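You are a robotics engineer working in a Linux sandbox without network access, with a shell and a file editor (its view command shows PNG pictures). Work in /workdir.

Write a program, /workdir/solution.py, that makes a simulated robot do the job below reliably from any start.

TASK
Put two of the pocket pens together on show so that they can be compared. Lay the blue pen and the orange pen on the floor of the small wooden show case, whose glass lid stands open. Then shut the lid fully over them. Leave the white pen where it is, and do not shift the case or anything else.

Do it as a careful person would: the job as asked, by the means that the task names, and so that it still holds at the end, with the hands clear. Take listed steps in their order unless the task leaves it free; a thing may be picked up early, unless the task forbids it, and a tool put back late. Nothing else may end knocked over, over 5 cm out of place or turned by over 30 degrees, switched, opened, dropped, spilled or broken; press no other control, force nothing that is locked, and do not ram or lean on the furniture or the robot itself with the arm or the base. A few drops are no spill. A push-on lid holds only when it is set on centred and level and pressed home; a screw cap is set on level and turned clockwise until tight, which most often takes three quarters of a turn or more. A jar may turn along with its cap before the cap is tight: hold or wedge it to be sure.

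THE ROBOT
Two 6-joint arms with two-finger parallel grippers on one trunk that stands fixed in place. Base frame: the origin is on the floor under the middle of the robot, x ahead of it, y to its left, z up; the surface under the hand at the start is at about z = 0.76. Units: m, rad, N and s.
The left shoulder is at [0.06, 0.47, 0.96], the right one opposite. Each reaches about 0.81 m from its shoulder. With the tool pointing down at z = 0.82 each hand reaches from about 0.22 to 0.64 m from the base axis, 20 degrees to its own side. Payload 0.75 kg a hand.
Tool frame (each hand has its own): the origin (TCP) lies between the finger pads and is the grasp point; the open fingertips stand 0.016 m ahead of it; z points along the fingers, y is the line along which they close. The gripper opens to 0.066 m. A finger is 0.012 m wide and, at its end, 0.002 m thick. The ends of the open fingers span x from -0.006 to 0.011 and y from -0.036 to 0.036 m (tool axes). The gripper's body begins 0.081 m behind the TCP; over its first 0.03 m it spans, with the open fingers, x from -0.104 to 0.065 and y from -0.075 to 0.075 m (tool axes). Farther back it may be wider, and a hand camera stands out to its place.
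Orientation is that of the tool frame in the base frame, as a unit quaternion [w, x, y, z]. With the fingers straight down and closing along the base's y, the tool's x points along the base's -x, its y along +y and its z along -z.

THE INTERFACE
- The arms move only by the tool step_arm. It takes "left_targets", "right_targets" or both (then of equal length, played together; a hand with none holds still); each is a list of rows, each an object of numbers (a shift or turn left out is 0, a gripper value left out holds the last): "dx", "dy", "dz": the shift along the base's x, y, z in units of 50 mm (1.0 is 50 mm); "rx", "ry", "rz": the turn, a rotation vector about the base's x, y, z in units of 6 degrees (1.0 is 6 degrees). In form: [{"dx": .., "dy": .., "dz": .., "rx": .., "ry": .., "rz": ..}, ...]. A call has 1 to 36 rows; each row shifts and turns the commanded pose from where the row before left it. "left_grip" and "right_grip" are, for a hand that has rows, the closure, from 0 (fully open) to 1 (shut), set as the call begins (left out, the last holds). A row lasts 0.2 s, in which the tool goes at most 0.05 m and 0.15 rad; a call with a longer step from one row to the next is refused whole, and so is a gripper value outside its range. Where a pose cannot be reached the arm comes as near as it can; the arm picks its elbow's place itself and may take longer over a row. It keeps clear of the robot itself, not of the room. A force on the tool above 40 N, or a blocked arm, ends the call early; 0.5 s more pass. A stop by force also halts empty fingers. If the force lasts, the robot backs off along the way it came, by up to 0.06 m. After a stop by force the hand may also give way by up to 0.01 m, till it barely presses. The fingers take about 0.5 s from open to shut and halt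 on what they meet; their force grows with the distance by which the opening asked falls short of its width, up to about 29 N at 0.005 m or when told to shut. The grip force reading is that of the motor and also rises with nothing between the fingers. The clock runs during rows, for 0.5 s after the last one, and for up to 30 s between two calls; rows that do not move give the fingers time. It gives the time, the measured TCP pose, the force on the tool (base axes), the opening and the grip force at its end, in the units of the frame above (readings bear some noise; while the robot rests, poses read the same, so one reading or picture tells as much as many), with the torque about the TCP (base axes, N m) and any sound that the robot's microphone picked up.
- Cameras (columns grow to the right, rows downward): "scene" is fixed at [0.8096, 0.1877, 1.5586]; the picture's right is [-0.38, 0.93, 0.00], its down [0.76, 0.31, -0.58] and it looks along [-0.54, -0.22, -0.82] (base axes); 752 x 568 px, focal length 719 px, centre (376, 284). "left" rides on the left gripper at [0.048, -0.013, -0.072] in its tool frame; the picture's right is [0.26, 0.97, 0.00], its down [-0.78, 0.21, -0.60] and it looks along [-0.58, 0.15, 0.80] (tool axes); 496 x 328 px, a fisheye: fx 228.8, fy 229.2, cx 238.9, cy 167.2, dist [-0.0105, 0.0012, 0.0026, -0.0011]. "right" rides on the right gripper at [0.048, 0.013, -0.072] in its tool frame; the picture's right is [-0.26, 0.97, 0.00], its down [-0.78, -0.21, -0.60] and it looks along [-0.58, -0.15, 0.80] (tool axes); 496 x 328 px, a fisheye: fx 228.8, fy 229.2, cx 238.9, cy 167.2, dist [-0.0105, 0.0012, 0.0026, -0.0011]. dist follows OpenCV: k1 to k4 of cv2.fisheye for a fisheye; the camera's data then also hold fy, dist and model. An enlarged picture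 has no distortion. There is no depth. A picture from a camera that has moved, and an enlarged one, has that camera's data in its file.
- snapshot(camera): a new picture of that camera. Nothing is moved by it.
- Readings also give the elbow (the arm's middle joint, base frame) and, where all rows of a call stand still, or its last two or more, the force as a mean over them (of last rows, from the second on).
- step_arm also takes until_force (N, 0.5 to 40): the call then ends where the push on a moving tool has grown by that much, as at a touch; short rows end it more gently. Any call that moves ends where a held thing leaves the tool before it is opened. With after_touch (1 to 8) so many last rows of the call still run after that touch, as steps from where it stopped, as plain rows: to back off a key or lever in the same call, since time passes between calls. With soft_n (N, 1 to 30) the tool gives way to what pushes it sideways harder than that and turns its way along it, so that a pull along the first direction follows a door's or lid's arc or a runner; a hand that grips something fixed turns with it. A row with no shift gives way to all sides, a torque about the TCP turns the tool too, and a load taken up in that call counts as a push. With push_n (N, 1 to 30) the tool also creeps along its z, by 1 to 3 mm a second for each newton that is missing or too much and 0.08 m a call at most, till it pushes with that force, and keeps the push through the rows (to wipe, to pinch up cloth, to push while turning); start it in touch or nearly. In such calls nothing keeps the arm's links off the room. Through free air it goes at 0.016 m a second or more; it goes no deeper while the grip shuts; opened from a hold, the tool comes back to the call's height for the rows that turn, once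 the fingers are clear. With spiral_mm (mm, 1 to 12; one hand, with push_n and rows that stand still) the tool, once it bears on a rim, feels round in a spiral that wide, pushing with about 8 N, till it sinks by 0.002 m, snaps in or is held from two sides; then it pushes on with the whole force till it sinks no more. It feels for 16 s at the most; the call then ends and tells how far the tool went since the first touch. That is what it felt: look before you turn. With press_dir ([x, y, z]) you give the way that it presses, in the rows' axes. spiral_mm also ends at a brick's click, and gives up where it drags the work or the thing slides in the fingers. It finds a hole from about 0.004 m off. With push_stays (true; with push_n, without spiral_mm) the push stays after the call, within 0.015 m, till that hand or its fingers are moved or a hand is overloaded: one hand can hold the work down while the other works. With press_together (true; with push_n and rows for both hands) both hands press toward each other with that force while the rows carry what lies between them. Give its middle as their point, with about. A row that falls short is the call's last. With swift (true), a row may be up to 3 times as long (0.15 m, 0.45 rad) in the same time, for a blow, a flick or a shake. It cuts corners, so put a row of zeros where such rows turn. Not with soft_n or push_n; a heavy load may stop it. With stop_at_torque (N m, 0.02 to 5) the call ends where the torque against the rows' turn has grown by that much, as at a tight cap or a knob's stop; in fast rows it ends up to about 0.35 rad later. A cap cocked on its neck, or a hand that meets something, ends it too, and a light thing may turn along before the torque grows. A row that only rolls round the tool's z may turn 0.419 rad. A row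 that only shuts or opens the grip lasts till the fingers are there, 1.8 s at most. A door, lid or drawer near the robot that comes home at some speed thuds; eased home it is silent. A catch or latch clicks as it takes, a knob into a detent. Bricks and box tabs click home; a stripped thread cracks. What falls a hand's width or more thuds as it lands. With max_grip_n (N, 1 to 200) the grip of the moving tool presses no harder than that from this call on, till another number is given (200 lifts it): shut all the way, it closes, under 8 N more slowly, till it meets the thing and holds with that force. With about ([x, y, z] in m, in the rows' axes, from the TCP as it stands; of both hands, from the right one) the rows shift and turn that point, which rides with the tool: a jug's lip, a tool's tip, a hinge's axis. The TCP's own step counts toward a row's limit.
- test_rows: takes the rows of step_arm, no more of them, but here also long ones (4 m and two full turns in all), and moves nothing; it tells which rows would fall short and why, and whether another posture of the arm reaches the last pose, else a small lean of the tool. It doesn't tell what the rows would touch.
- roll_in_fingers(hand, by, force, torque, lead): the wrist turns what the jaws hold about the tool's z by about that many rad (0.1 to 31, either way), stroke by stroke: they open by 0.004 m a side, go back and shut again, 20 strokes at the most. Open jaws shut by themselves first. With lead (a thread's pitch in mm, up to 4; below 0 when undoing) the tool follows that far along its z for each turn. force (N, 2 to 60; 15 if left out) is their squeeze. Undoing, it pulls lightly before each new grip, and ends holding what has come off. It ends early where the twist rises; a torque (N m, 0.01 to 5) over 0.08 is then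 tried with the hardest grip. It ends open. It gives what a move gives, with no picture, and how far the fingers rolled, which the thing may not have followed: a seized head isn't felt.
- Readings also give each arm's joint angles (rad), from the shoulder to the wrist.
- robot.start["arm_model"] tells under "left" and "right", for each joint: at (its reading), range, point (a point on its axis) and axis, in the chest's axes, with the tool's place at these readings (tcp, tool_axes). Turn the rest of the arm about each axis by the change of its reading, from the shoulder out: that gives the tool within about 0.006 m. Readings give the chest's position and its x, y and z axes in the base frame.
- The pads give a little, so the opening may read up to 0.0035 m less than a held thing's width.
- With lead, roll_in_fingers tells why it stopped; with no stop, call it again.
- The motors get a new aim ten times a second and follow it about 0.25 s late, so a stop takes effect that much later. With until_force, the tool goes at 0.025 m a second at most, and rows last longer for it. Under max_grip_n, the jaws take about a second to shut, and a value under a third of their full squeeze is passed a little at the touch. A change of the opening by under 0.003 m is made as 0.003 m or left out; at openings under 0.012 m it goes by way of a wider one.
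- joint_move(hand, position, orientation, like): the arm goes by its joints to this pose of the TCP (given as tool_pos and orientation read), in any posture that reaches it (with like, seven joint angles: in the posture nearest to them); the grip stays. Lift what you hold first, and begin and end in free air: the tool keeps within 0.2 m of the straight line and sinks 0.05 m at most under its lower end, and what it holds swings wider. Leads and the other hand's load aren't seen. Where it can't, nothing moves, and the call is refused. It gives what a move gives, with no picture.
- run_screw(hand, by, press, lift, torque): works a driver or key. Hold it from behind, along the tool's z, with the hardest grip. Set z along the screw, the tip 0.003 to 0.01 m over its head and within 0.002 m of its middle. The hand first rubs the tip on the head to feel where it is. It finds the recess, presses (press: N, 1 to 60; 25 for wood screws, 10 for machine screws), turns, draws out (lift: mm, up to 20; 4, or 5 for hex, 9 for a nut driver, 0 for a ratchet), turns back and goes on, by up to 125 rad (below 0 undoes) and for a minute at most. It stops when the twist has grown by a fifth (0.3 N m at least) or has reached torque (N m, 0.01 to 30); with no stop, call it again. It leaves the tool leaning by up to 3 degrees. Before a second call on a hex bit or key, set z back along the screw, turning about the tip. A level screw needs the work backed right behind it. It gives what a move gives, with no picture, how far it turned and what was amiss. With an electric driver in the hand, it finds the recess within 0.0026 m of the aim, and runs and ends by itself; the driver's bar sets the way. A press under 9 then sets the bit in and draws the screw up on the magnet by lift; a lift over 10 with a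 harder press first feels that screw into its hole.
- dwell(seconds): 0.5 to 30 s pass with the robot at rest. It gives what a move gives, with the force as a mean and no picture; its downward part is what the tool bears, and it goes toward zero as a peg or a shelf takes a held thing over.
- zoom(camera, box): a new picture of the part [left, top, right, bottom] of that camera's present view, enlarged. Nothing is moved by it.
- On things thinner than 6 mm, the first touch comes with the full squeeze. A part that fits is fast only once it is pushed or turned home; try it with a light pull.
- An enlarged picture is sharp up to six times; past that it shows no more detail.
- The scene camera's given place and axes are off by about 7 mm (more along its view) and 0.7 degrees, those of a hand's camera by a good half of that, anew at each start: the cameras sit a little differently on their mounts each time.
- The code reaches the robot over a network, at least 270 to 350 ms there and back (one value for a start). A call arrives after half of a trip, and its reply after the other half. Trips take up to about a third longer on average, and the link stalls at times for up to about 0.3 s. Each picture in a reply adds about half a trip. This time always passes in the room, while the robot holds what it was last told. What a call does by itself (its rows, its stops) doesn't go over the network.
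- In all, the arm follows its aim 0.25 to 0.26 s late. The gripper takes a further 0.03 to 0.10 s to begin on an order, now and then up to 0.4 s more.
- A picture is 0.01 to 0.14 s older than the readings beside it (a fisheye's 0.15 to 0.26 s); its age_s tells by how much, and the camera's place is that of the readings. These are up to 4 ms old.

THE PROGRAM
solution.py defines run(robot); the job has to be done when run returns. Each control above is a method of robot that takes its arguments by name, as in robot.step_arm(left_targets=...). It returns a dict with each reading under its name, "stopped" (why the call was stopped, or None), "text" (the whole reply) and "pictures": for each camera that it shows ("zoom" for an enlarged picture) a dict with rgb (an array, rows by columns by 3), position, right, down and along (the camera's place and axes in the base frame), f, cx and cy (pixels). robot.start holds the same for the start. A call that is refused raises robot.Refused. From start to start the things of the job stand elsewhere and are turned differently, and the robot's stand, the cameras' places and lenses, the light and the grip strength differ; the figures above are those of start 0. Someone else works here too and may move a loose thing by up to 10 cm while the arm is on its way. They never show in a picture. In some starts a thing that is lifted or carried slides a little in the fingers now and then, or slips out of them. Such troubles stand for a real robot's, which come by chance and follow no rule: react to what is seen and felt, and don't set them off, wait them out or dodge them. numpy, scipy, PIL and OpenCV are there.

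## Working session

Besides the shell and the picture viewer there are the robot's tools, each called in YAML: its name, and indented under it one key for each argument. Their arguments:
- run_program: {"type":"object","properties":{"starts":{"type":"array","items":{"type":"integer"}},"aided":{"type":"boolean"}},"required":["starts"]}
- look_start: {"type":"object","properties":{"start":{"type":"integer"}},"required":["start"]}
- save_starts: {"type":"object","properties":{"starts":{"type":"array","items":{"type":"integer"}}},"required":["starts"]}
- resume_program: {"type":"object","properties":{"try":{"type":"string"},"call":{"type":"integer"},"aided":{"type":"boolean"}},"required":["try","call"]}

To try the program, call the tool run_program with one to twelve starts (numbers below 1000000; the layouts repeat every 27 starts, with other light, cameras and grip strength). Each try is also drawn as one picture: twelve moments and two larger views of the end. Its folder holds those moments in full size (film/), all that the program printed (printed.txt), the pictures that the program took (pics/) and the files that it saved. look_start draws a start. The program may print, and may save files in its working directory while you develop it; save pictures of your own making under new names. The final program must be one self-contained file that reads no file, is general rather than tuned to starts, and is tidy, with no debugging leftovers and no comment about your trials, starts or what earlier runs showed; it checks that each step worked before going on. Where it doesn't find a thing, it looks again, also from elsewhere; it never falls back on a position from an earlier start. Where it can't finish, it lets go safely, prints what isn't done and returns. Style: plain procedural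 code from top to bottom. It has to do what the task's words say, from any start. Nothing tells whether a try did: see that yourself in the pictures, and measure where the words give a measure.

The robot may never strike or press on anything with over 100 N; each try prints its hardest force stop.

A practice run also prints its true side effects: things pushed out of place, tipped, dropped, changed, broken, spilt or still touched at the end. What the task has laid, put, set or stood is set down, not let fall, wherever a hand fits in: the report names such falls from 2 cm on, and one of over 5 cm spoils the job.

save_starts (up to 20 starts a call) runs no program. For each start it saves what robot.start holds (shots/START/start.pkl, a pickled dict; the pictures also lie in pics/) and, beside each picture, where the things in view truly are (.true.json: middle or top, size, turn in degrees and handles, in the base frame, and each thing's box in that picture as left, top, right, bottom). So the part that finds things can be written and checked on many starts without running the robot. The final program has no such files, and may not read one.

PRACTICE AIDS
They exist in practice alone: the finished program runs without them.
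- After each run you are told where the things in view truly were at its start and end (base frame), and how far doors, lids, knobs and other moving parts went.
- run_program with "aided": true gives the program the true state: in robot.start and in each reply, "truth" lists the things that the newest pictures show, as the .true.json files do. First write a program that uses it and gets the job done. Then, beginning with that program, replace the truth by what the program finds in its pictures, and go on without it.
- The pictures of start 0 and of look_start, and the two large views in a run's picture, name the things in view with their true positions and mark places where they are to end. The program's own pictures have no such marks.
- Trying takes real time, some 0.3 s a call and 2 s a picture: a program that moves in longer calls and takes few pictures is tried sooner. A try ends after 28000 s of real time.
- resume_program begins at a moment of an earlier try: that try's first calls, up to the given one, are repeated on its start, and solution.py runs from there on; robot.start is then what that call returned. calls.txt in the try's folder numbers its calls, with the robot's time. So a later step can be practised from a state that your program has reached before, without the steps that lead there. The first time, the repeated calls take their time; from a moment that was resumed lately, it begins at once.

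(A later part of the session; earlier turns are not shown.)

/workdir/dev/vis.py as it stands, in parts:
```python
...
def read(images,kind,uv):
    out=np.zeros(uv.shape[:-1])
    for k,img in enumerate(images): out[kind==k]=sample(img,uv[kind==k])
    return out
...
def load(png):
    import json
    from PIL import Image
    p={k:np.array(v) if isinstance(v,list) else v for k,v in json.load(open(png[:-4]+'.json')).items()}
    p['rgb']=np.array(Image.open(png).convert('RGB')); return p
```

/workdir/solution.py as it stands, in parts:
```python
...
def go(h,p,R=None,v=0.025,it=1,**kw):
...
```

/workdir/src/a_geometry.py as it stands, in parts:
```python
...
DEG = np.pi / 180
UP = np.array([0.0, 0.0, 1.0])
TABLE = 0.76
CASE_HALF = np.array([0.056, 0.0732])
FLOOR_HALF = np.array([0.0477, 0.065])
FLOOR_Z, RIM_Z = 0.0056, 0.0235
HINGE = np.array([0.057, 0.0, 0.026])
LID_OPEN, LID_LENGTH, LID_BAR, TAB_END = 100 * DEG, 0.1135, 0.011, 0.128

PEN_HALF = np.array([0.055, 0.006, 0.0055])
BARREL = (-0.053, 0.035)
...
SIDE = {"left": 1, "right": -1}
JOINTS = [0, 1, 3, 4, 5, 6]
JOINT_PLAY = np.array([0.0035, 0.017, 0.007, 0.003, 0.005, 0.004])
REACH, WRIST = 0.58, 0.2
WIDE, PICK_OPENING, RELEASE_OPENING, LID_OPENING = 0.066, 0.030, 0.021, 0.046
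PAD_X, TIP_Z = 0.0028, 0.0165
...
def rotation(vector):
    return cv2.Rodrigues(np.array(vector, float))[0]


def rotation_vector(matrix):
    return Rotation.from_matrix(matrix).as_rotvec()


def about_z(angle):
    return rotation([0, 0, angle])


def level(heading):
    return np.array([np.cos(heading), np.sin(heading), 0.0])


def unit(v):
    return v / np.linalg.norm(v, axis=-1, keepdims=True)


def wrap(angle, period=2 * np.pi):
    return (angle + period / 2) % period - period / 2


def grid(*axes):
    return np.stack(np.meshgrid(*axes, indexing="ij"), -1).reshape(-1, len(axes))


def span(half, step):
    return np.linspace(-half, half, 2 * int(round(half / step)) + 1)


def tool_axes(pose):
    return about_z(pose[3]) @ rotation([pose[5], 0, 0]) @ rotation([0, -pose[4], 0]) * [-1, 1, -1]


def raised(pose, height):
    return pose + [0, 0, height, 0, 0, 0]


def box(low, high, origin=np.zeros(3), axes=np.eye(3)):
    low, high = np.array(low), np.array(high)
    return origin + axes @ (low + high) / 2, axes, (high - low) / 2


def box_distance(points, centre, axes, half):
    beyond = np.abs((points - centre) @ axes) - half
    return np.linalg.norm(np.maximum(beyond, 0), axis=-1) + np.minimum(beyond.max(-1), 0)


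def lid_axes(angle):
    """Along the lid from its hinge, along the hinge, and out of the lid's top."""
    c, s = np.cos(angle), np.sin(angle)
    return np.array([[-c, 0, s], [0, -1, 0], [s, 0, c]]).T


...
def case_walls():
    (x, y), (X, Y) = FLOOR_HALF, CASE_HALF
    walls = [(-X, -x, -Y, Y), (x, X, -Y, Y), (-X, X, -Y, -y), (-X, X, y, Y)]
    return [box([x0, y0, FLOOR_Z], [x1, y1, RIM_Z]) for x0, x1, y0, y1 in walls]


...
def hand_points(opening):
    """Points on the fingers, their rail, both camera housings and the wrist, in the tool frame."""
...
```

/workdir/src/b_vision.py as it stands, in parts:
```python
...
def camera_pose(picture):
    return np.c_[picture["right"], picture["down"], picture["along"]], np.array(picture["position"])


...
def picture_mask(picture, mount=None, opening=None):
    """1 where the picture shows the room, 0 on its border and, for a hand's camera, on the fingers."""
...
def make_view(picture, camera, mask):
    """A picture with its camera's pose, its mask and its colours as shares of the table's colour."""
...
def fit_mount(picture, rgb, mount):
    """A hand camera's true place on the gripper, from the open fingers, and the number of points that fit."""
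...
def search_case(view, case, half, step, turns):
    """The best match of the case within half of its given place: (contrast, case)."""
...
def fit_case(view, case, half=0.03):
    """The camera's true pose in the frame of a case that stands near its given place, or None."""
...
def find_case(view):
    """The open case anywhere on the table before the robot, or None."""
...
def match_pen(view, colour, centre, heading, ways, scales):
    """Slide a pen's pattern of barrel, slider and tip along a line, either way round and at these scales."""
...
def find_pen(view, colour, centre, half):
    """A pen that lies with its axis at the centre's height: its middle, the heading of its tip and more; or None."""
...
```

```bash
cd /workdir/src; cat > c_arms.py <<'E'
# ---------------------------------------------------------------- moving an arm

def forward(model, joints):
    """The tool's place and axes, and the arm's Jacobian, at these joint angles."""
    axes, origin, hinges, pivots = np.eye(3), model["chest"], [], []
    for j, angle in zip(JOINTS, joints):
        hinge, pivot = unit(np.array(model["axis"][j])), np.array(model["point"][j])
        hinges.append(axes @ hinge)
        pivots.append(axes @ pivot + origin)
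        axes = axes @ rotation(hinge * (angle - model["at"][j]))
        origin = pivots[-1] - axes @ pivot
    place = axes @ model["tcp"] + origin
    return place, axes @ np.transpose(model["tool_axes"]), np.c_[np.cross(hinges, place - pivots), hinges].T


def inverse(model, place, axes, joints):
    for _ in range(20):
        now_place, now_axes, jacobian = forward(model, joints)
        error = np.r_[place - now_place, rotation_vector(axes @ now_axes.T)]
        if np.abs(error).max() < 1e-5:
            return joints
        joints = joints + np.clip(np.linalg.solve(jacobian.T @ jacobian + 1e-6 * np.eye(6), jacobian.T @ error), -0.2, 0.2)
    raise RuntimeError("a pose is out of reach")


def read_tool(job, hand):
    w, x, y, z = job["reply"][hand + "_orientation"]
    return np.array(job["reply"][hand + "_tool_pos"]), Rotation.from_quat([x, y, z, w]).as_matrix()


def read_joints(job, hand):
    return np.array(job["reply"][hand + "_joint angles"])[JOINTS]


def true_tool(job, hand):
    """The tool's place and axes: its reading with the error that the camera has measured taken out."""
    place, axes = read_tool(job, hand)
    return place + job[hand]["shift"], job[hand]["turn"] @ axes


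def usable_heading(hand, heading):
    """The heading as an angle round the middle of the wrist's range."""
    middle = -SIDE[hand] * 40 * DEG
    return middle + wrap(heading - middle)


def present_pose(job, hand):
    place, axes = true_tool(job, hand)
    heading, roll, pitch = Rotation.from_matrix(axes * [-1, 1, -1]).as_euler("ZXY")
    return np.r_[place, usable_heading(hand, heading), -pitch, roll]


def distance(a, b):
    """How far two poses are apart, a turn counted as the way that a point 0.2 m out goes."""
    return max(np.linalg.norm((b - a)[:3]), 0.2 * np.linalg.norm((b - a)[3:]))


def between(poses, step):
    return [pose for a, b in zip(poses, poses[1:]) for pose in np.linspace(a, b, int(distance(a, b) / step) + 2)[1:]]


def send(job, hand, rows, opening=None):
    for first in range(0, len(rows), 36):
        options = {hand + "_targets": [dict(zip(("dx", "dy", "dz", "rx", "ry", "rz"), map(float, row)))
                                       for row in rows[first:first + 36]]}
        if opening is not None:
            options[hand + "_grip"] = 1 - opening / WIDE
        job["reply"] = job["robot"].step_arm(**options)
        if job["reply"]["stopped"]:
            raise RuntimeError(f"the {hand} arm was stopped: {job['reply']['stopped']}")


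def set_opening(job, hand, opening):
    if abs(job["reply"][hand + "_opening"] - opening) > 0.002:
        send(job, hand, np.zeros((2, 6)), opening)


def move(job, hand, poses, speed=0.12, pressing=False):
    """Go through the poses. Friction holds each joint back, so its aim leads by its play, the way it turns."""
    arm, (place, axes) = job[hand], read_tool(job, hand)
    joints, lead, run, rows = read_joints(job, hand), arm["lead"], np.zeros(6), []
    model_place, model_axes, _ = forward(arm["model"], joints)
    aim = forward(arm["model"], joints + lead)
    for pose in between([present_pose(job, hand), *poses], 0.2 * speed):
        goal = inverse(arm["model"], pose[:3] - arm["shift"] - place + model_place,
                       arm["turn"].T @ tool_axes(pose) @ axes.T @ model_axes, joints)
        step, joints = goal - joints, goal
        run = np.where(step * run < 0, step, run + step)
        lead = np.clip(lead + 8 * step, -JOINT_PLAY, JOINT_PLAY)
        last, aim = aim, forward(arm["model"], joints + lead)
        row = np.r_[(aim[0] - last[0]) / 0.05, rotation_vector(aim[1] @ last[1].T) / (6 * DEG)]
        parts = int(max(np.linalg.norm(row[:3]) / 0.95, np.linalg.norm(row[3:]) / 1.4)) + 1
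        rows += [row / parts] * parts
    arm["lead"] = np.zeros(6)
    send(job, hand, rows + [np.zeros(6)])
    over = read_joints(job, hand) - joints
    free = np.where(np.abs(run + over) > 0.003, np.sign(run + over) * JOINT_PLAY, np.clip(lead - over, -JOINT_PLAY, JOINT_PLAY))
    arm["lead"] = lead - over if pressing else free


def settle(job, hand, poses, speed=0.12, tolerance=0.002):
    """Go through the poses and correct the last one by the readings."""
    move(job, hand, poses, speed)
    for _ in range(3):
        if np.linalg.norm((present_pose(job, hand) - poses[-1])[:3]) <= tolerance:
            break
        move(job, hand, poses[-1:], speed)


def touch_down(job, hand, pose):
    """Sink gently toward the pose till the fingertips rest; gives how far above the pose that is."""
    for depth in (0.006, 0.010, 0.014):
        move(job, hand, [raised(pose, -depth)], 0.03, pressing=True)
        height = present_pose(job, hand)[2] - pose[2]
        if height + depth > 0.004:
            break
    return height


# ---------------------------------------------------------------- keeping clear of things

def pen_box(pen):
    return pen["centre"], about_z(pen["heading"]), PEN_HALF


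def obstacles(job, hand, without=None):
    """The case, its lid, the pens and the beam that the arms stand on."""
    case = job["case"]
    lid = box([0, -CASE_HALF[1], 0], [TAB_END, CASE_HALF[1], 0.008], HINGE, lid_axes(case["lid"]))
    boxes = [(case["origin"] + case["axes"] @ c, case["axes"] @ axes, half) for c, axes, half in [lid, *case_walls()]]
    return boxes + [pen_box(pen) for colour, pen in job["pens"].items() if colour != without] + [beam(job, hand)]


def beam(job, hand):
    return box([-0.2, -0.7, 0.805], [0.172, 0.7, 0.87], job[hand]["shift"])


def clearance(poses, points, boxes):
    """The least gap between tool points and boxes over the poses, less a margin that grows away from the tips."""
    margin = 0.002 + 0.06 * np.linalg.norm(points - TIP_Z * UP, axis=1)
    moved = np.array([pose[:3] + points @ tool_axes(pose).T for pose in poses])
    return min((box_distance(moved, *each) - margin).min() for each in boxes)


def spare_reach(job, hand, poses):
    """How much farther the arm could stretch at the farthest pose; below 0 also past the wrist's range."""
    model, spare = job[hand]["model"], []
    for pose in poses:
        arm = pose[:3] - job[hand]["shift"] - WRIST * tool_axes(pose)[:, 2] - model["chest"] - model["point"][1]
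        twist = abs(pose[3] - np.arctan2(arm[1], arm[0]))
        spare.append(min(REACH - np.linalg.norm(arm), 0.2 * (155 * DEG - twist)))
    return min(spare)


def travel(job, hand, goal, load=None, speed=0.12, tolerance=0.003):
    """Go to the goal by the shortest way that is clear: straight, round the lid, or over it."""
    here, case, boxes = present_pose(job, hand), job["case"], obstacles(job, hand)
    points = hand_points(job["reply"][hand + "_opening"])
    points = points if load is None else np.r_[points, load]
    ways = [[goal]]
    for x, y, share in grid([-0.04, 0, 0.06, 0.12, 0.18], span(0.2, 0.04), [0, 0.5, 1]):
        place = case["origin"] + case["axes"] @ [x, y, 0]
        ways.append([np.r_[place[:2], max(here[2], goal[2]), (here + share * (goal - here))[3:]], goal])
    for height in (0.05, 0.1, 0.15, 0.2) if load is None else ():
        ways.append([raised(pose, max(0, TABLE + height - pose[2])) for pose in (here, goal)] + [goal])
    ways.sort(key=lambda way: sum(map(distance, [here, *way], way)))
    ways.append([raised(pose, max(0, TABLE + 0.21 - pose[2])) for pose in (here, goal)] + [goal])
    at_ends = [clearance([here, goal], points, [each]) for each in boxes]
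    for way in ways:
        poses = between([here, *way], 0.012)
        if spare_reach(job, hand, poses) > -0.012 and all(clearance(poses, points, [each]) > min(0.012, gap - 0.002)
                                                          for each, gap in zip(boxes, at_ends)):
            return settle(job, hand, way, speed, tolerance)
    raise RuntimeError(f"there is no clear way for the {hand} hand")


def park(job, hand):
    """Go up and out to the arm's own side, with the fingers open."""
    here, rest = present_pose(job, hand), np.array([0.32, SIDE[hand] * 0.37, TABLE + 0.26, 0, 0, 0])
    if distance(here, rest) > 0.05:
        above = raised(here, max(0, TABLE + 0.21 - here[2]))
        above[:2] += 0.03 * unit(rest[:2] - here[:2])
        move(job, hand, [above, rest], 0.15)
    set_opening(job, hand, WIDE)


E
cat > d_task.py <<'E'
# ---------------------------------------------------------------- looking

def hand_view(job, hand):
    """A new view from the hand's camera. Pictures of the open fingers also refine its place on the gripper."""
    arm, opening = job[hand], job["reply"][hand + "_opening"]
    picture = job["robot"].snapshot(camera=hand)["pictures"][hand]
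    if opening > WIDE - 0.001 and arm["mount_points"] < 52:
        arm["brightest"] = np.maximum(arm["brightest"], picture["rgb"])
        mount, fitting = fit_mount(picture, arm["brightest"], arm["given_mount"])
        if fitting > arm["mount_points"]:
            arm.update(mount=mount, mount_points=fitting)
    place, axes = true_tool(job, hand)
    camera = axes @ arm["mount"][0], place + axes @ arm["mount"][1]
    return make_view(picture, camera, picture_mask(picture, arm["mount"], opening))


def overviews(job):
    """Views of the table with both arms out of the way: the scene camera's, then the hands' from high up."""
    for hand in SIDE:
        park(job, hand)
    picture = job["robot"].snapshot(camera="scene")["pictures"]["scene"]
    yield make_view(picture, camera_pose(picture), picture_mask(picture))
    for x, y in [(0.33, 0.2), (0.33, 0.03), (0.29, 0.32), (0.42, 0.15)]:
        for hand, side in SIDE.items():
            park(job, other(hand))
            move(job, hand, [np.array([x, side * y, TABLE + 0.23, 0, -5 * DEG, 0])], 0.15)
            yield hand_view(job, hand)


def survey(job, colours):
    """Find the case and the pens of these colours, from as many views as it takes."""
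    for view in overviews(job):
        case = find_case(view)
        if case and (not job["case"] or np.linalg.norm(case["origin"] - job["case"]["origin"]) > 0.04):
            job["case"] = case
            job["left"]["calibrated"] = job["right"]["calibrated"] = False
        for colour in set(colours) - set(job["pens"]):
            pen = find_pen(view, colour, np.array([0.42, 0, TABLE + PEN_HALF[2]]), (0.24, 0.42))
            if pen and pen["misfit"] < 0.3:
                job["pens"][colour] = pen
        if job["case"] and set(colours) <= set(job["pens"]):
            return
    if not job["case"] or not set(colours) & set(job["pens"]):
        raise RuntimeError("the case or a pen is nowhere to be seen")


def other(hand):
    return "left" if hand == "right" else "right"


def case_pose(job, hand, place, lean, roll):
    """The pose at a place in the case's frame that looks along the hinge and is tipped by roll away from the lid."""
    case = job["case"]
    heading = rotation_vector(case["axes"])[2] - SIDE[hand] * 90 * DEG
    return np.r_[case["origin"] + case["axes"] @ place, heading, lean, SIDE[hand] * roll]


def go_over_case(job, hand, back):
    """Take the open hand to where its camera sees the whole case, and give that view."""
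    poses = [case_pose(job, hand, [-0.025 - back, SIDE[hand] * (0.04 + back), 0.115 + back], lean, lean)
             for lean in np.arange(10, 36, 5) * DEG]
    travel(job, hand, max(poses, key=lambda pose: min(spare_reach(job, hand, [pose]), 0.01)), tolerance=0.01)
    set_opening(job, hand, WIDE)
    return hand_view(job, hand)


def calibrate(job, hand, view, half):
    """Measure the error of the tool's reading against the case, which the view shows; False if it doesn't."""
    arm, case = job[hand], job["case"]
    fitted = fit_case(view, case, half)
    if fitted is None:
        return False
    camera = case["axes"] @ fitted[0], case["origin"] + case["axes"] @ fitted[1]
    axes = camera[0] @ arm["mount"][0].T
    read_place, read_axes = read_tool(job, hand)
    arm.update(turn=axes @ read_axes.T, shift=camera[1] - axes @ arm["mount"][1] - read_place, calibrated=True)
    if not job[other(hand)]["calibrated"]:
        job[other(hand)]["shift"] = arm["shift"] * [1, 1, 0]
    view["camera"] = camera
    return True


def lies_on_floor(case, pen):
    ends = (pen["centre"] + np.outer([-0.052, 0.052], level(pen["heading"])) - case["origin"]) @ case["axes"]
    return (np.abs(ends[:, :2]) < FLOOR_HALF + 0.002).all() and abs(pen["scale"] - 1) < 0.09


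def inspect_case(job, hand):
    """Look into the open case: calibrate the hand by it and note which pens lie on its floor."""
    park(job, other(hand))
    for back in (0, 0.03):
        view = go_over_case(job, hand, back)
        if calibrate(job, hand, view, 0.06):
            break
    else:
        job["case"] = None
        raise RuntimeError("the open case is not where it was")
    case = job["case"]
    for colour in COLOURS:
        pen = find_pen(view, colour, case["origin"] + (FLOOR_Z + PEN_HALF[2]) * UP, (0.1, 0.11))
        if pen and pen["misfit"] < 0.3 and np.linalg.norm(pen["centre"] - case["origin"]) < 0.1:
            job["pens"][colour] = dict(pen, laid=lies_on_floor(case, pen))
        elif job["pens"].get(colour, {}).get("laid"):
            del job["pens"][colour]


# ---------------------------------------------------------------- choosing how to hold a pen

def on_support(pose, offset):
    """From the point under a pen's middle to the pose that holds it offset nearer, the fingertips touching down."""
    axes = tool_axes(pose)
    tips = grid(PAD_X + span(0.0046, 0.0046), [-0.008, 0.008], [TIP_Z])
    height = -(tips @ axes[2]).min()
    pad = axes @ [PAD_X, 0, (PEN_HALF[2] - height - PAD_X * axes[2, 0]) / axes[2, 2]]
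    return np.r_[pose[:3] + PEN_HALF[2] * UP - offset * level(pose[3]) - pad, pose[3:]]


def grip_pose(job, pen, heading, lean, roll, offset):
    case = job["case"]
    heading += wrap(pen["heading"] - heading, np.pi)
    spot = (pen["centre"] - offset * level(heading) - case["origin"]) @ case["axes"]
    support = TABLE + FLOOR_Z * (np.abs(spot[:2]) < CASE_HALF).all()
    return on_support(np.r_[pen["centre"][:2], support, heading, lean, roll], offset)


def look_pose(grip):
    return grip + np.r_[-0.07 * tool_axes(grip)[:, 2] - 0.025 * level(grip[3]), 0, 0, 0]


def merit(gap, reach):
    """Room round the hand and spare reach count up to what is enough; a lack of either counts heavily."""
    return min(gap, 0.008) + 0.2 * min(reach, 0.03) + 4 * min(gap, 0) + 4 * min(reach, 0)


def plan_laying(job, hand, colour, lean):
    """Where across the floor to lay the pen and how far to tip the hand from the lid: (merit, x, roll)."""
    boxes, points, plans = obstacles(job, hand, colour), hand_points(RELEASE_OPENING), []
    first = not any(pen.get("laid") for name, pen in job["pens"].items() if name != colour)
    for x, roll in grid(np.arange(0.016, 0.025, 0.004) if first else span(0.028, 0.004), np.arange(5, 31, 5) * DEG):
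        pose = on_support(case_pose(job, hand, [x, 0, FLOOR_Z], lean, roll), GRIP_OFFSET)
        poses = [pose, raised(pose, CARRY_HEIGHT)]
        plans.append((merit(clearance(poses, points, boxes), spare_reach(job, hand, poses)) - 0.004 * roll, x, roll))
    return max(plans)


def plan_grip(job, hand, colour):
    """The best way for this hand to take the pen so that it can also lay it: (merit, (heading, lean, roll, offset))."""
    pen, boxes, plans = job["pens"][colour], obstacles(job, hand, colour), []
    narrow, wide = hand_points(PICK_OPENING), hand_points(WIDE)
    headings = [usable_heading(hand, pen["heading"] + turn) for turn in (0, np.pi)]
    for lean in np.array([5, 15, 22, 30]) * DEG:
        laying = plan_laying(job, hand, colour, lean)[0]
        for heading, roll, extra in grid(headings, span(20 * DEG, 10 * DEG), [0, 0.015, -0.015]):
            way = heading, lean, roll, GRIP_OFFSET + extra
            grip = grip_pose(job, pen, *way)
            gap = min(clearance([grip, raised(grip, CARRY_HEIGHT)], narrow, boxes), clearance([look_pose(grip)], wide, boxes))
            cost = 0.004 * abs(lean - 15 * DEG) + 0.015 * abs(roll) + 0.2 * abs(extra) + 0.001 * abs(heading + SIDE[hand] * 1.2)
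            plans.append((laying + merit(gap, spare_reach(job, hand, [grip, look_pose(grip)])) - cost, way))
    return max(plans)


# ---------------------------------------------------------------- the steps of the job

def look_for_pen(job, hand, colour, half):
    """Find the pen again near where it was, and the white one if it lies near; gives how far the pen has moved."""
    view, before = hand_view(job, hand), job["pens"].pop(colour)
    pen = find_pen(view, colour, before["centre"], (half, half))
    if pen is None:
        raise RuntimeError(f"the {colour} pen is not where it was")
    job["pens"][colour] = pen
    if half > 0.1:
        job["pens"].pop("white", None)
        white = find_pen(view, "white", pen["centre"], (half, half))
        if white:
            job["pens"]["white"] = white
    return np.linalg.norm(pen["centre"] - before["centre"]) + 0.05 * abs(wrap(pen["heading"] - before["heading"], np.pi))


def holding(job, hand):
    return 0.004 < job["reply"][hand + "_opening"] < 0.017


def pick_up(job, hand, colour):
    """Grip the pen where it lies; gives the hold: its lean, its offset and whether the tip points away."""
    for _ in range(4):
        value, way = plan_grip(job, hand, colour)
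        if value < -0.03:
            raise RuntimeError(f"the {hand} hand can't get at the {colour} pen")
        look = look_pose(grip_pose(job, job["pens"][colour], *way))
        if distance(present_pose(job, hand), look) < 0.02:
            break
        travel(job, hand, look, tolerance=0.008)
        look_for_pen(job, hand, colour, 0.13)
    pen = job["pens"][colour]
    set_opening(job, hand, PICK_OPENING)
    for _ in range(3):
        hover = raised(grip_pose(job, dict(pen), *way), 0.022)
        travel(job, hand, hover, speed=0.08, tolerance=0.002)
        if look_for_pen(job, hand, colour, 0.04) > 0.025:
            raise RuntimeError(f"the {colour} pen has moved")
        seen, across = job["pens"][colour], level(pen["heading"] + np.pi / 2)
        pen = dict(pen, centre=pen["centre"] + across * ((seen["centre"] - pen["centre"]) @ across),
                   heading=pen["heading"] + wrap(seen["heading"] - pen["heading"], np.pi))
        grip = grip_pose(job, pen, *way)
        if distance(raised(grip, 0.022), present_pose(job, hand)) < 0.008:
            break
    if touch_down(job, hand, grip) > 0.008:
        raise RuntimeError(f"the fingers came down on something beside the {colour} pen")
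    set_opening(job, hand, 0)
    del job["pens"][colour]
    if not holding(job, hand):
        raise RuntimeError(f"the fingers missed the {colour} pen")
    here = present_pose(job, hand)
    return dict(lean=here[4], offset=(pen["centre"] - here[:3]) @ level(here[3]) - (grip_pose(job, pen, *way[:3], 0)[:3] - pen["centre"]) @ -level(here[3]),
                tip=np.sign(level(pen["heading"]) @ level(here[3])))


def held_pen(hold):
    """The held pen's middle and the way of its far end, in the tool frame."""
    pose = on_support(np.array([0, 0, 0, 0, hold["lean"], 0]), hold["offset"])
    axes = tool_axes(pose)
    return (PEN_HALF[2] * UP - pose[:3]) @ axes, axes[0]


def check_hold(job, hand, colour, hold):
    """Measure how far along the pen the fingers hold it; gives the view."""
    if not holding(job, hand):
        raise RuntimeError(f"the {colour} pen has slipped out")
    view, (place, axes), (middle, far) = hand_view(job, hand), true_tool(job, hand), held_pen(hold)
    centre, far = place + axes @ middle, axes @ far
    heading = np.arctan2(far[1], far[0])
    pen = match_pen(view, colour, centre + 0.004 * UP, heading, [hold["tip"]], [1])
    hold["offset"] += (pen["centre"] - centre) @ level(heading)
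    return view


def lay_in_case(job, hand, colour, hold):
    """Carry the held pen low over the table into the case, set it on the floor and let go."""
    settle(job, hand, [raised(present_pose(job, hand), CARRY_HEIGHT)], 0.05, 0.003)
    check_hold(job, hand, colour, hold)
    _, x, roll = plan_laying(job, hand, colour, hold["lean"])
    spot = case_pose(job, hand, [x, 0, FLOOR_Z], hold["lean"], roll)
    for _ in range(4):
        middle, far = held_pen(hold)
        pose = on_support(spot, hold["offset"])
        travel(job, hand, raised(pose, CARRY_HEIGHT - FLOOR_Z), middle + np.outer(span(0.055, 0.011), far), 0.08, 0.002)
        check_hold(job, hand, colour, hold)
        if distance(pose, on_support(spot, hold["offset"])) < 0.003:
            break
    if touch_down(job, hand, on_support(spot, hold["offset"])) > 0.008:
        raise RuntimeError("the hand came down on something in the case")
    check_hold(job, hand, colour, hold)
    release(job, hand)


def release(job, hand):
    """Open just wide enough and draw the fingers up, clear of the case's rim."""
    set_opening(job, hand, RELEASE_OPENING)
    here = present_pose(job, hand)
    move(job, hand, [here + np.r_[-0.02 * tool_axes(here)[:, 2] + 0.03 * UP, 0, 0, 0]], 0.05)


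def lid_pose(job, hand, angle, opening, lean, last_roll):
    """The pose in which the lid's tab, at this angle, rests on the finger nearer to the robot."""
    roll = np.interp(angle, [20 * DEG, 90 * DEG], [last_roll, 10 * DEG])
    overlap = np.interp(angle, [0, 30 * DEG], [0.0065 / np.sin(last_roll) + 0.001, 0.024])
    pose = case_pose(job, hand, HINGE + lid_axes(angle) @ [TAB_END, 0, 0.003], lean, roll)
    pose[:3] -= tool_axes(pose) @ [PAD_X, -SIDE[hand] * opening / 2, TIP_Z - overlap]
    return pose


def lid_stages(job, hand, lean, last_roll):
    """Openings and poses that straddle the tab, tip the lid over, lower it on one finger and slide from under it."""
    def arc(opening, *angles):
        return opening, [lid_pose(job, hand, angle * DEG, opening, lean, last_roll) for angle in angles]

    straddle, shut = arc(0.04, 91)[1][0], arc(WIDE, 0)[1][0]
    clear = shut - np.r_[0.012 * job["case"]["axes"][:, 0], 0, 0, 0]
    return [(0.04, [raised(straddle, 0.04)]), (0.04, [straddle]), arc(0.024, *range(90, 54, -5)),
            arc(WIDE, *range(44, 23, -5)), arc(WIDE, 18, 12), arc(WIDE, 6, 0), (WIDE, [clear]), (WIDE, [raised(clear, 0.06)])]


def plan_lid(job, hand):
    """The stages with the flattest finger under the tab that the beam and the arm's reach allow: (merit, stages)."""
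    plans = []
    for lean, last_roll in grid(np.arange(5, 31, 5) * DEG, np.arange(15, 36, 2.5) * DEG):
        stages = lid_stages(job, hand, lean, last_roll)
        poses = [way[-1] for _, way in stages]
        gap = clearance(poses[-4:], hand_points(WIDE), [beam(job, hand)])
        plans.append((merit(gap + 0.004, spare_reach(job, hand, poses)) + 0.01 * last_roll - 0.005 * lean, stages))
    return max(plans, key=lambda plan: plan[0])


def shut_lid(job, hand):
    """Ease the lid shut, then look at what angle it stands."""
    (opening, (above,)), *stages = plan_lid(job, hand)[1]
    set_opening(job, hand, opening)
    travel(job, hand, above)
    for opening, poses in stages:
        set_opening(job, hand, opening)
        move(job, hand, poses, 0.04)
    job["case"]["lid"] = 0
    view = go_over_case(job, hand, 0)
    job["case"]["lid"] = max(np.array([0, 6, 12, 25, 50, 75, 85, 100]) * DEG,
                             key=lambda angle: search_case(view, dict(job["case"], lid=angle), (0.006, 0.006), 0.002, [0])[0])


def let_go(job, hand):
    """Set down whatever the hand holds and draw it back from the table."""
    here = present_pose(job, hand)
    if holding(job, hand):
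        for height in np.arange(here[2] - 0.008, TABLE, -0.008):
            move(job, hand, [raised(here, height - here[2])], 0.03, pressing=True)
            if present_pose(job, hand)[2] - height > 0.006:
                break
    if here[2] < TABLE + 0.1:
        release(job, hand)


def next_step(job):
    """Do the next thing that isn't done: lay a pen and check it, or shut the lid."""
    loose = [colour for colour in COLOURS if not job["pens"].get(colour, {}).get("laid")]
    if not job["case"] or not set(loose) <= set(job["pens"]):
        survey(job, loose)
    if not loose:
        hand = max(SIDE, key=lambda hand: plan_lid(job, hand)[0] + 0.004 * (hand == job["hand"]))
    else:
        colour = next(colour for colour in loose if colour in job["pens"])
        hand = max(SIDE, key=lambda hand: plan_grip(job, hand, colour)[0])
    if hand != job["hand"] or not job[hand]["calibrated"]:
        job["hand"] = hand
        inspect_case(job, hand)
    elif loose:
        lay_in_case(job, hand, colour, pick_up(job, hand, colour))
        inspect_case(job, hand)
    else:
        shut_lid(job, hand)


def run(robot):
    job = dict(robot=robot, reply=robot.start, case=None, pens={}, hand=None)
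    for hand in SIDE:
        picture, (place, axes) = robot.start["pictures"][hand], read_tool(job, hand)
        camera = camera_pose(picture)
        mount = axes.T @ camera[0], axes.T @ (camera[1] - place)
        job[hand] = dict(model=dict(robot.start["arm_model"][hand], chest=np.array(robot.start["chest position"])),
                         lead=np.zeros(6), shift=np.zeros(3), turn=np.eye(3), calibrated=False,
                         given_mount=mount, mount=mount, mount_points=20, brightest=picture["rgb"])
    for _ in range(20):
        if job["case"] and job["case"]["lid"] < 60 * DEG:
            break
        try:
            next_step(job)
        except (RuntimeError, robot.Refused) as trouble:
            print("Trying again:", trouble)
            for hand in SIDE:
                let_go(job, hand)
            job["hand"] = None
    for hand in SIDE:
        park(job, hand)
    undone = [f"the {colour} pen is not on the case's floor" for colour in COLOURS if not job["pens"].get(colour, {}).get("laid")]
    if not job["case"] or job["case"]["lid"] > 0:
        undone.append("the lid is not shut")
    print("Not done: " + "; ".join(undone) if undone else "Both pens lie in the case and its lid is shut.")
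E
sed -i 's/^WIDE, PICK_OPENING, RELEASE_OPENING, LID_OPENING = .*/WIDE, PICK_OPENING, RELEASE_OPENING = 0.066, 0.030, 0.021\nGRIP_OFFSET, CARRY_HEIGHT = 0.010, 0.038/; s/^PEN_HALF = /COLOURS = ("blue", "orange")\nPEN_HALF = /' a_geometry.py
cat > z_debug.py <<'E'


# ======== DEBUG ========
import pickle as _pk, time as _tm
np.set_printoptions(precision=1, suppress=True, linewidth=220)
_D = dict(views=[], job=None, truth={}, n=0)
def _wrap(name, after):
    f = globals()[name]
    def g(*a, **k):
        if a and isinstance(a[0], dict) and 'robot' in a[0]: _D['job'] = a[0]
        r = f(*a, **k); after(r, *a, **k); return r
    globals()[name] = g
def _p(*a):
    s = ' '.join(map(str, a)); open('dbg.txt', 'a').write(f"{_D['job']['reply']['t']:6.1f} " + s + '\n')
def _pose(p): return f"{p[:3]*1000} {np.round(p[3:]/DEG,1)}"
def _T(n): return _D['truth'].get(n)
def _rel(job, name):
    t, c = _T(name), _T('show case')
    return None if t is None or c is None else np.r_[(np.array(t['centre']) - [*c['centre'][:2], TABLE]) * 1000, t['yaw'], t.get('tilt', 0)]
def _hv(v, job, hand):
    import inspect
    tag = [f.function for f in inspect.stack()[2:5] if f.function != 'g'][:2]
    _D['views'].append(dict(tag=tag, hand=hand, view={k: x for k, x in v.items() if k not in ('shares',)}, reply={k: x for k, x in job['reply'].items() if k != 'pictures'},
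                            arm={k: x for k, x in job[hand].items() if k != 'brightest'}, case=job['case'] and dict(job['case']), pens=dict(job['pens']), truth=dict(_D['truth'])))
    _p('view', len(_D['views']) - 1, hand, tag, 'mount', job[hand]['mount_points'], (job[hand]['mount'][1] - job[hand]['given_mount'][1]) * 1000)
_wrap('hand_view', _hv)
def _mv(r, job, hand, poses, *a, **k):
    R = job['reply']; snd = R.get('sound') or R.get('sounds') or ''
    _p('  move', hand[0], len(poses), _pose(poses[-1]), 'err', _pose(present_pose(job, hand) - poses[-1]), 'F', R[hand + '_contact_force'], 'op', R[hand + '_opening'], snd, '|'.join(l for l in R['text'].split('\n') if 'sound' in l or 'short' in l))
_wrap('move', _mv)
_wrap('touch_down', lambda r, job, hand, pose: _p('touch', round(r * 1000, 1)))
_wrap('set_opening', lambda r, job, hand, o: None if o else _p('grip', job['reply'][hand + '_opening'], job['reply'][hand + '_grasp_force']))
_wrap('calibrate', lambda r, job, hand, v, half: _p('calibrate', r, job[hand]['shift'] * 1000, rotation_vector(job[hand]['turn']) / DEG))
def _fp(p, view, colour, *a):
    job = _D['job']
    if p is None or not job['case']: return _p('find', colour, p and 'ok')
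    _p('find', colour, (p['centre'] - job['case']['origin']) * 1000, round(p['heading'] / DEG), {k: round(float(x), 2) for k, x in p.items() if k not in ('centre', 'heading')}, 'true', _rel(job, colour + ' slider pen'))
_wrap('find_pen', _fp)
_wrap('plan_grip', lambda r, job, hand, colour: _p('plan', hand, colour, round(r[0] * 1000, 1), np.array(r[1][:3]) / DEG, round(r[1][3], 3)))
def _ch(r, job, hand, colour, hold):
    place, axes = true_tool(job, hand)
    _p('hold', {k: round(float(x), 4) for k, x in hold.items()}, 'est', (place + axes @ held_pen(hold)[0] - job['case']['origin']) * 1000, 'true', _rel(job, colour + ' slider pen'))
_wrap('check_hold', _ch)
_wrap('pick_up', lambda r, job, *a: _p('picked', r))
_wrap('shut_lid', lambda r, job, hand: _p('lid', job['case']['lid'] / DEG, (_T('show case lid') or {}).get('now')))
_run = run
def run(robot):
    import traceback, builtins
    class R:
        Refused = robot.Refused
        start = robot.start
        def __getattr__(self, n):
            def f(**k):
                r = getattr(robot, n)(**k)
                for t in r.get('truth') or []: _D['truth'][t['name']] = t
                if r.get('stopped'): _p('STOPPED', r['stopped'])
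                return r
            return f
    for t in robot.start.get('truth') or []: _D['truth'][t['name']] = t
    _D['job'] = dict(reply=robot.start)
    globals()['print'] = lambda *a: (_p('PRINT', *a), builtins.print(*a))
    try: _run(R())
    except Exception: builtins.print(traceback.format_exc()[-900:])
    _pk.dump(_D['views'], open('views.pkl', 'wb'))
E
cd /workdir; cat > dev/build.sh <<'E'
#!/bin/bash
cd /workdir; cat src/a_geometry.py src/b_vision.py src/c_arms.py src/d_task.py > dev/clean.py
if [ "$1" = clean ]; then cp dev/clean.py solution.py; else cat dev/clean.py src/z_debug.py > solution.py; fi
python3 -c "import ast;ast.parse(open('solution.py').read())"; wc -l solution.py
E
chmod +x dev/build.sh; dev/build.sh
cat > dev/t10.py <<'E'
import pickle,json,sys,time,numpy as np,cv2
exec(open('dev/clean.py').read())
np.set_printoptions(precision=1,suppress=True,linewidth=200)
for s in range(27):
    st=pickle.load(open(f'shots/{s}/start.pkl','rb'))
    T={t['name']:t for t in json.load(open(f'shots/{s}/pics/000_scene.true.json'))['things']}
    job=dict(reply=st,case=dict(origin=np.r_[T['show case']['centre'][:2],TABLE],axes=np.eye(3),lid=LID_OPEN),pens={})
    for h in SIDE: job[h]=dict(model=dict(st['arm_model'][h],chest=np.array(st['chest position'])),shift=np.zeros(3),turn=np.eye(3))
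    for c in ['blue','orange','white']:
        t=T.get(c+' slider pen')
        if t: job['pens'][c]=dict(centre=np.array(t['centre']),heading=t['yaw']*DEG)
    out=f'{s} '; t0=time.time()
    for c in COLOURS:
        P={h:plan_grip(job,h,c) for h in SIDE}; h=max(P,key=lambda h:P[h][0]); v,way=P[h]; L=plan_laying(job,h,c,way[1])
        out+=f"| {h[0]} {v*1000:.0f} ({P[other(h)][0]*1000:.0f}) {np.array(way[:3])/DEG} {way[3]*1000:.0f} lay {L[0]*1000:.0f} x{L[1]*1000:.0f} r{L[2]/DEG:.0f} "
        job['pens'][c]=dict(centre=job['case']['origin']+[L[1],0,.011],heading=np.pi/2,laid=True)
    for h in SIDE:
        v,stg=plan_lid(job,h); out+=f"| lid {v*1000:.0f} {stg[-1][1][0][4:]/DEG}"
    print(out,f'{time.time()-t0:.1f}')
E
python3 dev/t10.py
```

```text
1051 solution.py
0 | l 16 (-447) [  6.  15. -20.] 10 lay 12 x20 r30 | r 25 (-319) [125.  15.   0.] 10 lay 12 x-12 r10 | lid -194 [30. 35.]| lid 17 [ 30. -35.] 1.7
1 | l 25 (-178) [-120.   15.    0.] 10 lay 12 x20 r25 | r 25 (-184) [27. 15.  0.] 10 lay 12 x-12 r10 | lid 11 [ 5. 15.]| lid 5 [ 30. -15.] 1.7
2 | l 25 (8) [-156.   15.    0.] 10 lay 12 x20 r25 | r 25 (-281) [126.  15.   0.] 10 lay 12 x-12 r10 | lid 18 [25. 35.]| lid 13 [ 30. -35.] 1.7
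3 | l 25 (-387) [-6. 15.  0.] 10 lay 12 x20 r25 | r 25 (-227) [87. 15.  0.] 10 lay 11 x-12 r10 | lid -174 [30. 35.]| lid -174 [ 30. -35.] 1.6
4 | l 26 (-86) [-27.  15.   0.] 10 lay 12 x20 r25 | r 22 (19) [103.  15. -10.] 10 lay 12 x-12 r10 | lid -116 [30. 35.]| lid 14 [ 30. -35.] 1.7
5 | l 25 (-136) [-114.   15.    0.] 10 lay 12 x20 r25 | r 24 (-33) [146.  15.   0.] 10 lay 12 x-12 r10 | lid -31 [30. 35.]| lid 18 [ 20. -35.] 1.7
6 | l 19 (-301) [-11.  15.  20.] 10 lay 12 x20 r25 | r 26 (-166) [65. 15.  0.] 10 lay 12 x-12 r10 | lid 15 [30. 35.]| lid 17 [ 30. -35.] 1.7
7 | l 23 (-441) [-24.  15.  10.] 10 lay 12 x24 r30 | r 25 (-441) [120.  15.   0.] 10 lay 12 x-12 r10 | lid -242 [30. 35.]| lid -122 [ 30. -35.] 1.7
8 | l 25 (17) [-148.   15.    0.] 10 lay 12 x20 r25 | r 25 (-365) [27. 15.  0.] 10 lay 12 x-12 r10 | lid 9 [30. 15.]| lid 10 [ 10. -15.] 1.7
9 | l 26 (-153) [-68.  15.   0.] 10 lay 12 x20 r25 | r 25 (-17) [49. 15.  0.] 10 lay 12 x-12 r10 | lid 19 [15. 35.]| lid -76 [ 30. -35.] 1.8
10 | l 25 (-68) [-10.  15.   0.] 10 lay 12 x20 r25 | r 25 (-202) [123.  15.   0.] 10 lay 12 x-12 r10 | lid 18 [25. 35.]| lid 13 [ 30. -35.] 1.7
11 | l 24 (-399) [-101.   22.    0.] 10 lay 11 x20 r25 | r 22 (10) [79. 22.  0.] 10 lay 8 x-12 r10 | lid 17 [30. 35.]| lid -212 [ 30. -35.] 1.7
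12 | l 25 (-416) [-129.   15.    0.] 10 lay 12 x20 r25 | r 22 (14) [126.  22.   0.] 10 lay 9 x-12 r10 | lid 14 [30. 35.]| lid -208 [ 30. -35.] 1.7
13 | l 23 (-401) [-44.  22.   0.] 10 lay 10 x16 r25 | r 24 (-266) [55. 15.  0.] 10 lay 10 x-16 r5 | lid -307 [30. 35.]| lid -64 [ 30. -35.] 1.7
14 | l 25 (-218) [-20.  15.   0.] 10 lay 12 x20 r25 | r 21 (20) [-5. 15.  0.] 10 lay 9 x-12 r10 | lid 15 [30. 35.]| lid -177 [ 30. -35.] 1.7
15 | l 25 (20) [ 7. 15.  0.] 10 lay 12 x20 r25 | r 25 (-521) [59. 15.  0.] 10 lay 12 x-12 r10 | lid -85 [30. 35.]| lid 19 [ 15. -35.] 1.7
16 | l 24 (7) [-159.    5.    0.] 10 lay 12 x16 r20 | r 23 (-245) [90. 15.  0.] 10 lay 10 x-16 r5 | lid 18 [25. 35.]| lid 13 [ 30. -35.] 1.8
17 | l 25 (24) [-123.    5.    0.] 10 lay 12 x16 r20 | r 23 (18) [79. 22.  0.] 10 lay 10 x-16 r5 | lid 16 [30. 35.]| lid -171 [ 30. -35.] 1.7
18 | l 25 (-383) [-24.  15.   0.] 10 lay 12 x20 r25 | r 25 (-395) [33. 15.  0.] 10 lay 12 x-12 r10 | lid -165 [30. 35.]| lid 16 [ 30. -35.] 1.7
19 | l 23 (-511) [-80.  15. -10.] 10 lay 12 x20 r25 | r 17 (17) [-9. 30. 10.] 10 lay 8 x-16 r5 | lid 20 [ 5. 35.]| lid -221 [ 30. -35.] 1.7
20 | l 25 (-111) [10. 15.  0.] 10 lay 12 x20 r25 | r 25 (-144) [110.  15.   0.] 10 lay 12 x-12 r10 | lid 18 [15. 35.]| lid -45 [ 30. -35.] 1.7
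21 | l 25 (-450) [-23.  15.   0.] 10 lay 12 x20 r25 | r 24 (-396) [127.  15.   0.] 10 lay 12 x-12 r10 | lid 12 [30. 35.]| lid -72 [ 30. -35.] 1.7
22 | l 25 (-237) [-112.   15.    0.] 10 lay 12 x20 r25 | r 19 (-115) [148.  22.   0.] 10 lay 7 x-12 r10 | lid -102 [30. 35.]| lid -264 [ 30. -35.] 1.7
23 | l 25 (-130) [-140.   15.    0.] 10 lay 12 x20 r25 | r 25 (-59) [106.  15.   0.] 10 lay 12 x-12 r10 | lid 10 [15. 15.]| lid 9 [ 30. -15.] 1.7
24 | l 23 (-81) [-89.  15. -10.] 10 lay 12 x20 r25 | r 23 (-34) [27. 22.  0.] 10 lay 10 x-16 r5 | lid 11 [10. 15.]| lid 9 [ 30. -15.] 1.7
25 | l 26 (12) [-79.  15.   0.] 10 lay 12 x20 r25 | r 25 (-459) [58. 15.  0.] 10 lay 12 x-12 r10 | lid 18 [25. 35.]| lid 13 [ 30. -35.] 1.7
26 | l 25 (-272) [ 1. 15.  0.] 10 lay 12 x20 r25 | r 25 (-581) [30. 15.  0.] 10 lay 12 x-12 r10 | lid 14 [30. 35.]| lid -122 [ 30. -35.] 1.6
```

```bash
cd /workdir; python3 - <<'E'
s=open('src/d_task.py').read()
a=s.index('def lid_pose('); b=s.index('def let_go(')
s=s[:a]+'''def lid_pose(job, hand, tilts, angle, across):
    """The pose that has the lid's tab, at this angle, between the fingers and so far across toward the far one."""
    lean, first_roll, last_roll = tilts
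    roll = np.interp(angle, [20 * DEG, 90 * DEG], [last_roll, first_roll])
    overlap = np.interp(angle, [0, 30 * DEG, LID_OPEN], [0.0072 / np.sin(last_roll), 0.024, 0.018]) / np.cos(lean)
    pose = case_pose(job, hand, HINGE + lid_axes(angle) @ [TAB_END, 0, 0.003], lean, roll)
    pose[:3] -= tool_axes(pose) @ [PAD_X, SIDE[hand] * across, TIP_Z - overlap]
    return pose


def lid_stages(job, hand, tilts):
    """Openings and poses: straddle the tab, tip the lid over, lower it on the near finger, slide from under it."""
    def arc(across, *angles):
        return [lid_pose(job, hand, tilts, angle * DEG, across) for angle in angles]

    straddle, clear = arc(0.018, 100)[0], arc(-WIDE / 2, 0)[0] - np.r_[0.012 * job["case"]["axes"][:, 0], 0, 0, 0]
    return [(WIDE, [raised(straddle, 0.04)]),
            (WIDE, [straddle] + arc(0.031, 97, 92, 86)),
            (0.028, arc(0.012, 76, 70) + arc(0, 60) + arc(-0.014, 50)),
            (WIDE, arc(-WIDE / 2, 39, 32, 25)),
            (WIDE, arc(-WIDE / 2, 18, 12)),
            (WIDE, arc(-WIDE / 2, 6, 0)),
            (WIDE, [clear, raised(clear, 0.06)])]


def plan_lid(job, hand):
    """The stages with the flattest finger under the tab that the beam and the arm's reach allow: (merit, stages)."""
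    plans, points = [], hand_points(WIDE)
    for tilts in grid([5, 15, 22, 30], [10, 20, 30], np.arange(15, 36, 2.5)) * DEG:
        stages = lid_stages(job, hand, tilts)
        poses = [pose for _, way in stages for pose in way]
        gap, reach = clearance(poses[-4:], points, [beam(job, hand)]), spare_reach(job, hand, poses)
        plans.append((merit(gap + 0.008, reach) + tilts @ [-0.008, -0.006, 0.015], stages))
    return max(plans, key=lambda plan: plan[0])


def shut_lid(job, hand):
    """Ease the lid shut, then look at what angle it stands."""
    (_, (above,)), *stages = plan_lid(job, hand)[1]
    travel(job, hand, above)
    for opening, poses in stages:
        set_opening(job, hand, opening)
        move(job, hand, poses, 0.04)
    job["case"]["lid"] = 0
    view = go_over_case(job, hand, 0)
    job["case"]["lid"] = max(np.array([0, 6, 12, 25, 50, 75, 85, 100]) * DEG,
                             key=lambda angle: search_case(view, dict(job["case"], lid=angle), (0.006, 0.006), 0.002, [0])[0])


'''+s[b:]
open('src/d_task.py','w').write(s)
s=open('dev/t10.py').read()
s=s.replace("{stg[-1][1][0][4:]/DEG}","{np.r_[stg[0][1][0][4:],stg[-1][1][0][5]]/DEG}").replace("print(out,","print(out[:3],out[out.index('| lid'):],")
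open('dev/t10.py','w').write(s)
E
dev/build.sh; python3 dev/t10.py; wc -l src/*
```

```text
1055 solution.py
0 | | lid 11 [30. 30. 35.]| lid 19 [  5. -30. -35.] 1.9
1 | | lid 15 [ 5. 10. 15.]| lid 11 [ 30. -10. -15.] 1.9
2 | | lid 19 [ 5. 30. 35.]| lid 17 [ 15. -30. -35.] 1.9
3 | | lid 13 [30. 30. 35.]| lid 13 [ 30. -30. -35.] 2.0
4 | | lid 15 [30. 30. 35.]| lid 18 [ 22. -20. -35.] 1.9
5 | | lid 16 [30. 30. 35.]| lid 20 [  5. -20. -35.] 1.9
6 | | lid 18 [22. 20. 35.]| lid 19 [ 15. -20. -35.] 1.9
7 | | lid 9 [30. 30. 35.]| lid 16 [ 30. -30. -35.] 1.9
8 | | lid 12 [22. 10. 15.]| lid 15 [  5. -10. -15.] 1.9
9 | | lid 20 [ 5. 10. 35.]| lid 16 [ 30. -30. -35.] 1.8
10  | lid 19 [ 5. 30. 35.]| lid 17 [ 15. -30. -35.] 1.9
11  | lid 19 [ 5. 30. 35.]| lid 10 [ 30. -30. -35.] 1.9
12  | lid 18 [22. 20. 35.]| lid 11 [ 30. -30. -35.] 1.9
13  | lid -62 [30. 30. 35.]| lid 17 [ 22. -30. -35.] 1.9
14  | lid 19 [ 5. 30. 35.]| lid 12 [ 30. -30. -35.] 1.9
15  | lid 15 [30. 30. 35.]| lid 21 [  5. -10. -35.] 1.9
16  | lid 19 [ 5. 30. 35.]| lid 17 [ 15. -30. -35.] 1.9
17  | lid 19 [ 5. 30. 35.]| lid 12 [ 30. -30. -35.] 1.9
18  | lid 13 [30. 30. 35.]| lid 19 [  5. -30. -35.] 1.9
19  | lid 21 [ 5. 10. 35.]| lid -19 [ 30. -30. -35.] 1.8
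20  | lid 20 [ 5. 20. 35.]| lid 16 [ 30. -30. -35.] 1.8
21  | lid 18 [15. 30. 35.]| lid 16 [ 30. -30. -35.] 1.8
22  | lid 16 [30. 30. 35.]| lid -16 [ 30. -30. -35.] 1.8
23  | lid 14 [ 5. 10. 15.]| lid 13 [ 22. -10. -15.] 1.9
24  | lid 15 [ 5. 10. 15.]| lid 12 [ 30. -10. -15.] 1.8
25  | lid 19 [ 5. 30. 35.]| lid 17 [ 15. -30. -35.] 1.9
26  | lid 18 [22. 20. 35.]| lid 15 [ 30. -30. -35.] 1.9
  124 src/a_geometry.py
  313 src/b_vision.py
  186 src/c_arms.py
  368 src/d_task.py
   64 src/z_debug.py
 1055 total
```

run_program:
  starts: [2]
  aided: true

```text
start 2: the program ran to its end; ended at 416 s after 172 calls; force stops 1, the hardest at 40 N; side effects: none; picture: runs/006_start2/film.png
truly, at the start (base frame, m): blue slider pen middle [0.338, 0.166, 0.765], turned 24.0 degrees; show case floor top [0.38, 0.026, 0.766], turned -90.0 degrees; orange slider pen middle [0.482, -0.179, 0.765], turned -54.0 degrees; show case lid middle [0.451, 0.026, 0.843], turned to 100.0 degrees (shut 0.0, open 100.0); blue pen thumb slider middle [0.348, 0.17, 0.772], slid to 0.0 (shut 0.0, open 0.008); white pen thumb slider middle [0.388, 0.266, 0.772], slid to 0.0 (shut 0.0, open 0.008); white slider pen middle [0.378, 0.266, 0.765], turned 0.0 degrees; orange pen thumb slider middle [0.488, -0.188, 0.772], slid to 0.0 (shut 0.0, open 0.008); show case middle [0.38, 0.026, 0.773], turned -90.0 degrees; tare key middle [0.576, 0.216, 0.777], slid to -0.0 (shut 0.0, open 0.002); scale power key middle [0.58, 0.284, 0.777], slid to -0.0 (shut 0.0, open 0.002); pocket scale middle [0.622, 0.248, 0.769], turned -93.0 degrees; check weight middle [0.645, 0.34, 0.772], turned -90.0 degrees; striped linen tea towel middle [0.741, -0.15, 0.761], its own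 corners [[0.531, 0.155, 0.761], [0.534, -0.445, 0.761], [0.956, -0.449, 0.761], [0.954, 0.151, 0.762]], 100% lying open; steel setting block middle [0.658, 0.415, 0.765], turned -78.0 degrees
truly, at the end (base frame, m): blue slider pen middle [0.401, 0.025, 0.771], turned 90.0 degrees; show case floor top [0.379, 0.026, 0.766], turned -90.0 degrees; orange slider pen middle [0.482, -0.179, 0.765], turned -54.0 degrees; show case lid middle [0.45, 0.026, 0.843], turned to 100.0 degrees (shut 0.0, open 100.0); white slider pen middle [0.378, 0.266, 0.765], turned 0.0 degrees; scale power key middle [0.58, 0.284, 0.777], slid to -0.0 (shut 0.0, open 0.002); tare key middle [0.576, 0.216, 0.777], slid to -0.0 (shut 0.0, open 0.002); carabiner gate middle [0.556, -0.53, 0.767], turned to -0.0 degrees (shut 0.0, open 32.0); steel carabiner middle [0.569, -0.529, 0.767], turned -82.0 degrees; digital caliper middle [0.582, 0.491, 0.763], turned -88.0 degrees; capsule cap middle [0.57, -0.597, 0.802], turned -90.0 degrees; pocket scale middle [0.622, 0.248, 0.769], turned -93.0 degrees; check weight middle [0.645, 0.34, 0.772], turned -90.0 degrees; pill capsule middle [0.57, -0.597, 0.782], turned -90.0 degrees; caliper slider middle [0.589, 0.565, 0.767], slid to -0.0 (shut 0.0, open 0.15); blue pen thumb slider middle [0.401, 0.035, 0.778], slid to 0.0 (shut 0.0, open 0.008)
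truly, parts that move: show case lid turns from 0 (shut) to 100 (open) degrees: 100 at the start, 100 to 100 on the way, 100 at the end; blue pen thumb slider slides from 0 (shut) to 8 (open) mm: 0 at the start, 0 to 0 on the way, 0 at the end; white pen thumb slider slides from 0 (shut) to 8 (open) mm: 0 at the start, 0 to 0 on the way, 0 at the end; orange pen thumb slider slides from 0 (shut) to 8 (open) mm: 0 at the start, 0 to 0 on the way, 0 at the end; tare key slides from 0 (shut) to 2 (open) mm: -0 at the start, -0 to -0 on the way, -0 at the end; scale power key slides from 0 (shut) to 2 (open) mm: -0 at the start, -0 to -0 on the way, -0 at the end; caliper slider slides from 0 (shut) to 150 (open) mm: -0 at the start, -0 to -0 on the way, -0 at the end; carabiner gate turns from 0 (shut) to 32 (open) degrees: -0 at the start, -0 to -0 on the way, -0 at the end
Trying again: the left arm was stopped: stopped in row 1 (left hand): the force on the tool passed its limit at 40 N (the readings are from after the stop); the commanded pose is now the measured one
Trying again: the orange pen is not where it was
Trying again: the orange pen is not where it was
Trying again: the orange pen is not where it was
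Trying again: the orange pen is not where it was
Trying again: the orange pen is not where it was
Trying again: the orange pen is not where it was
Trying again: the orange pen is not where it was
Trying again: the orange pen is not where it was
Not done: the orange pen is not on the case's floor; the lid is not shut
```

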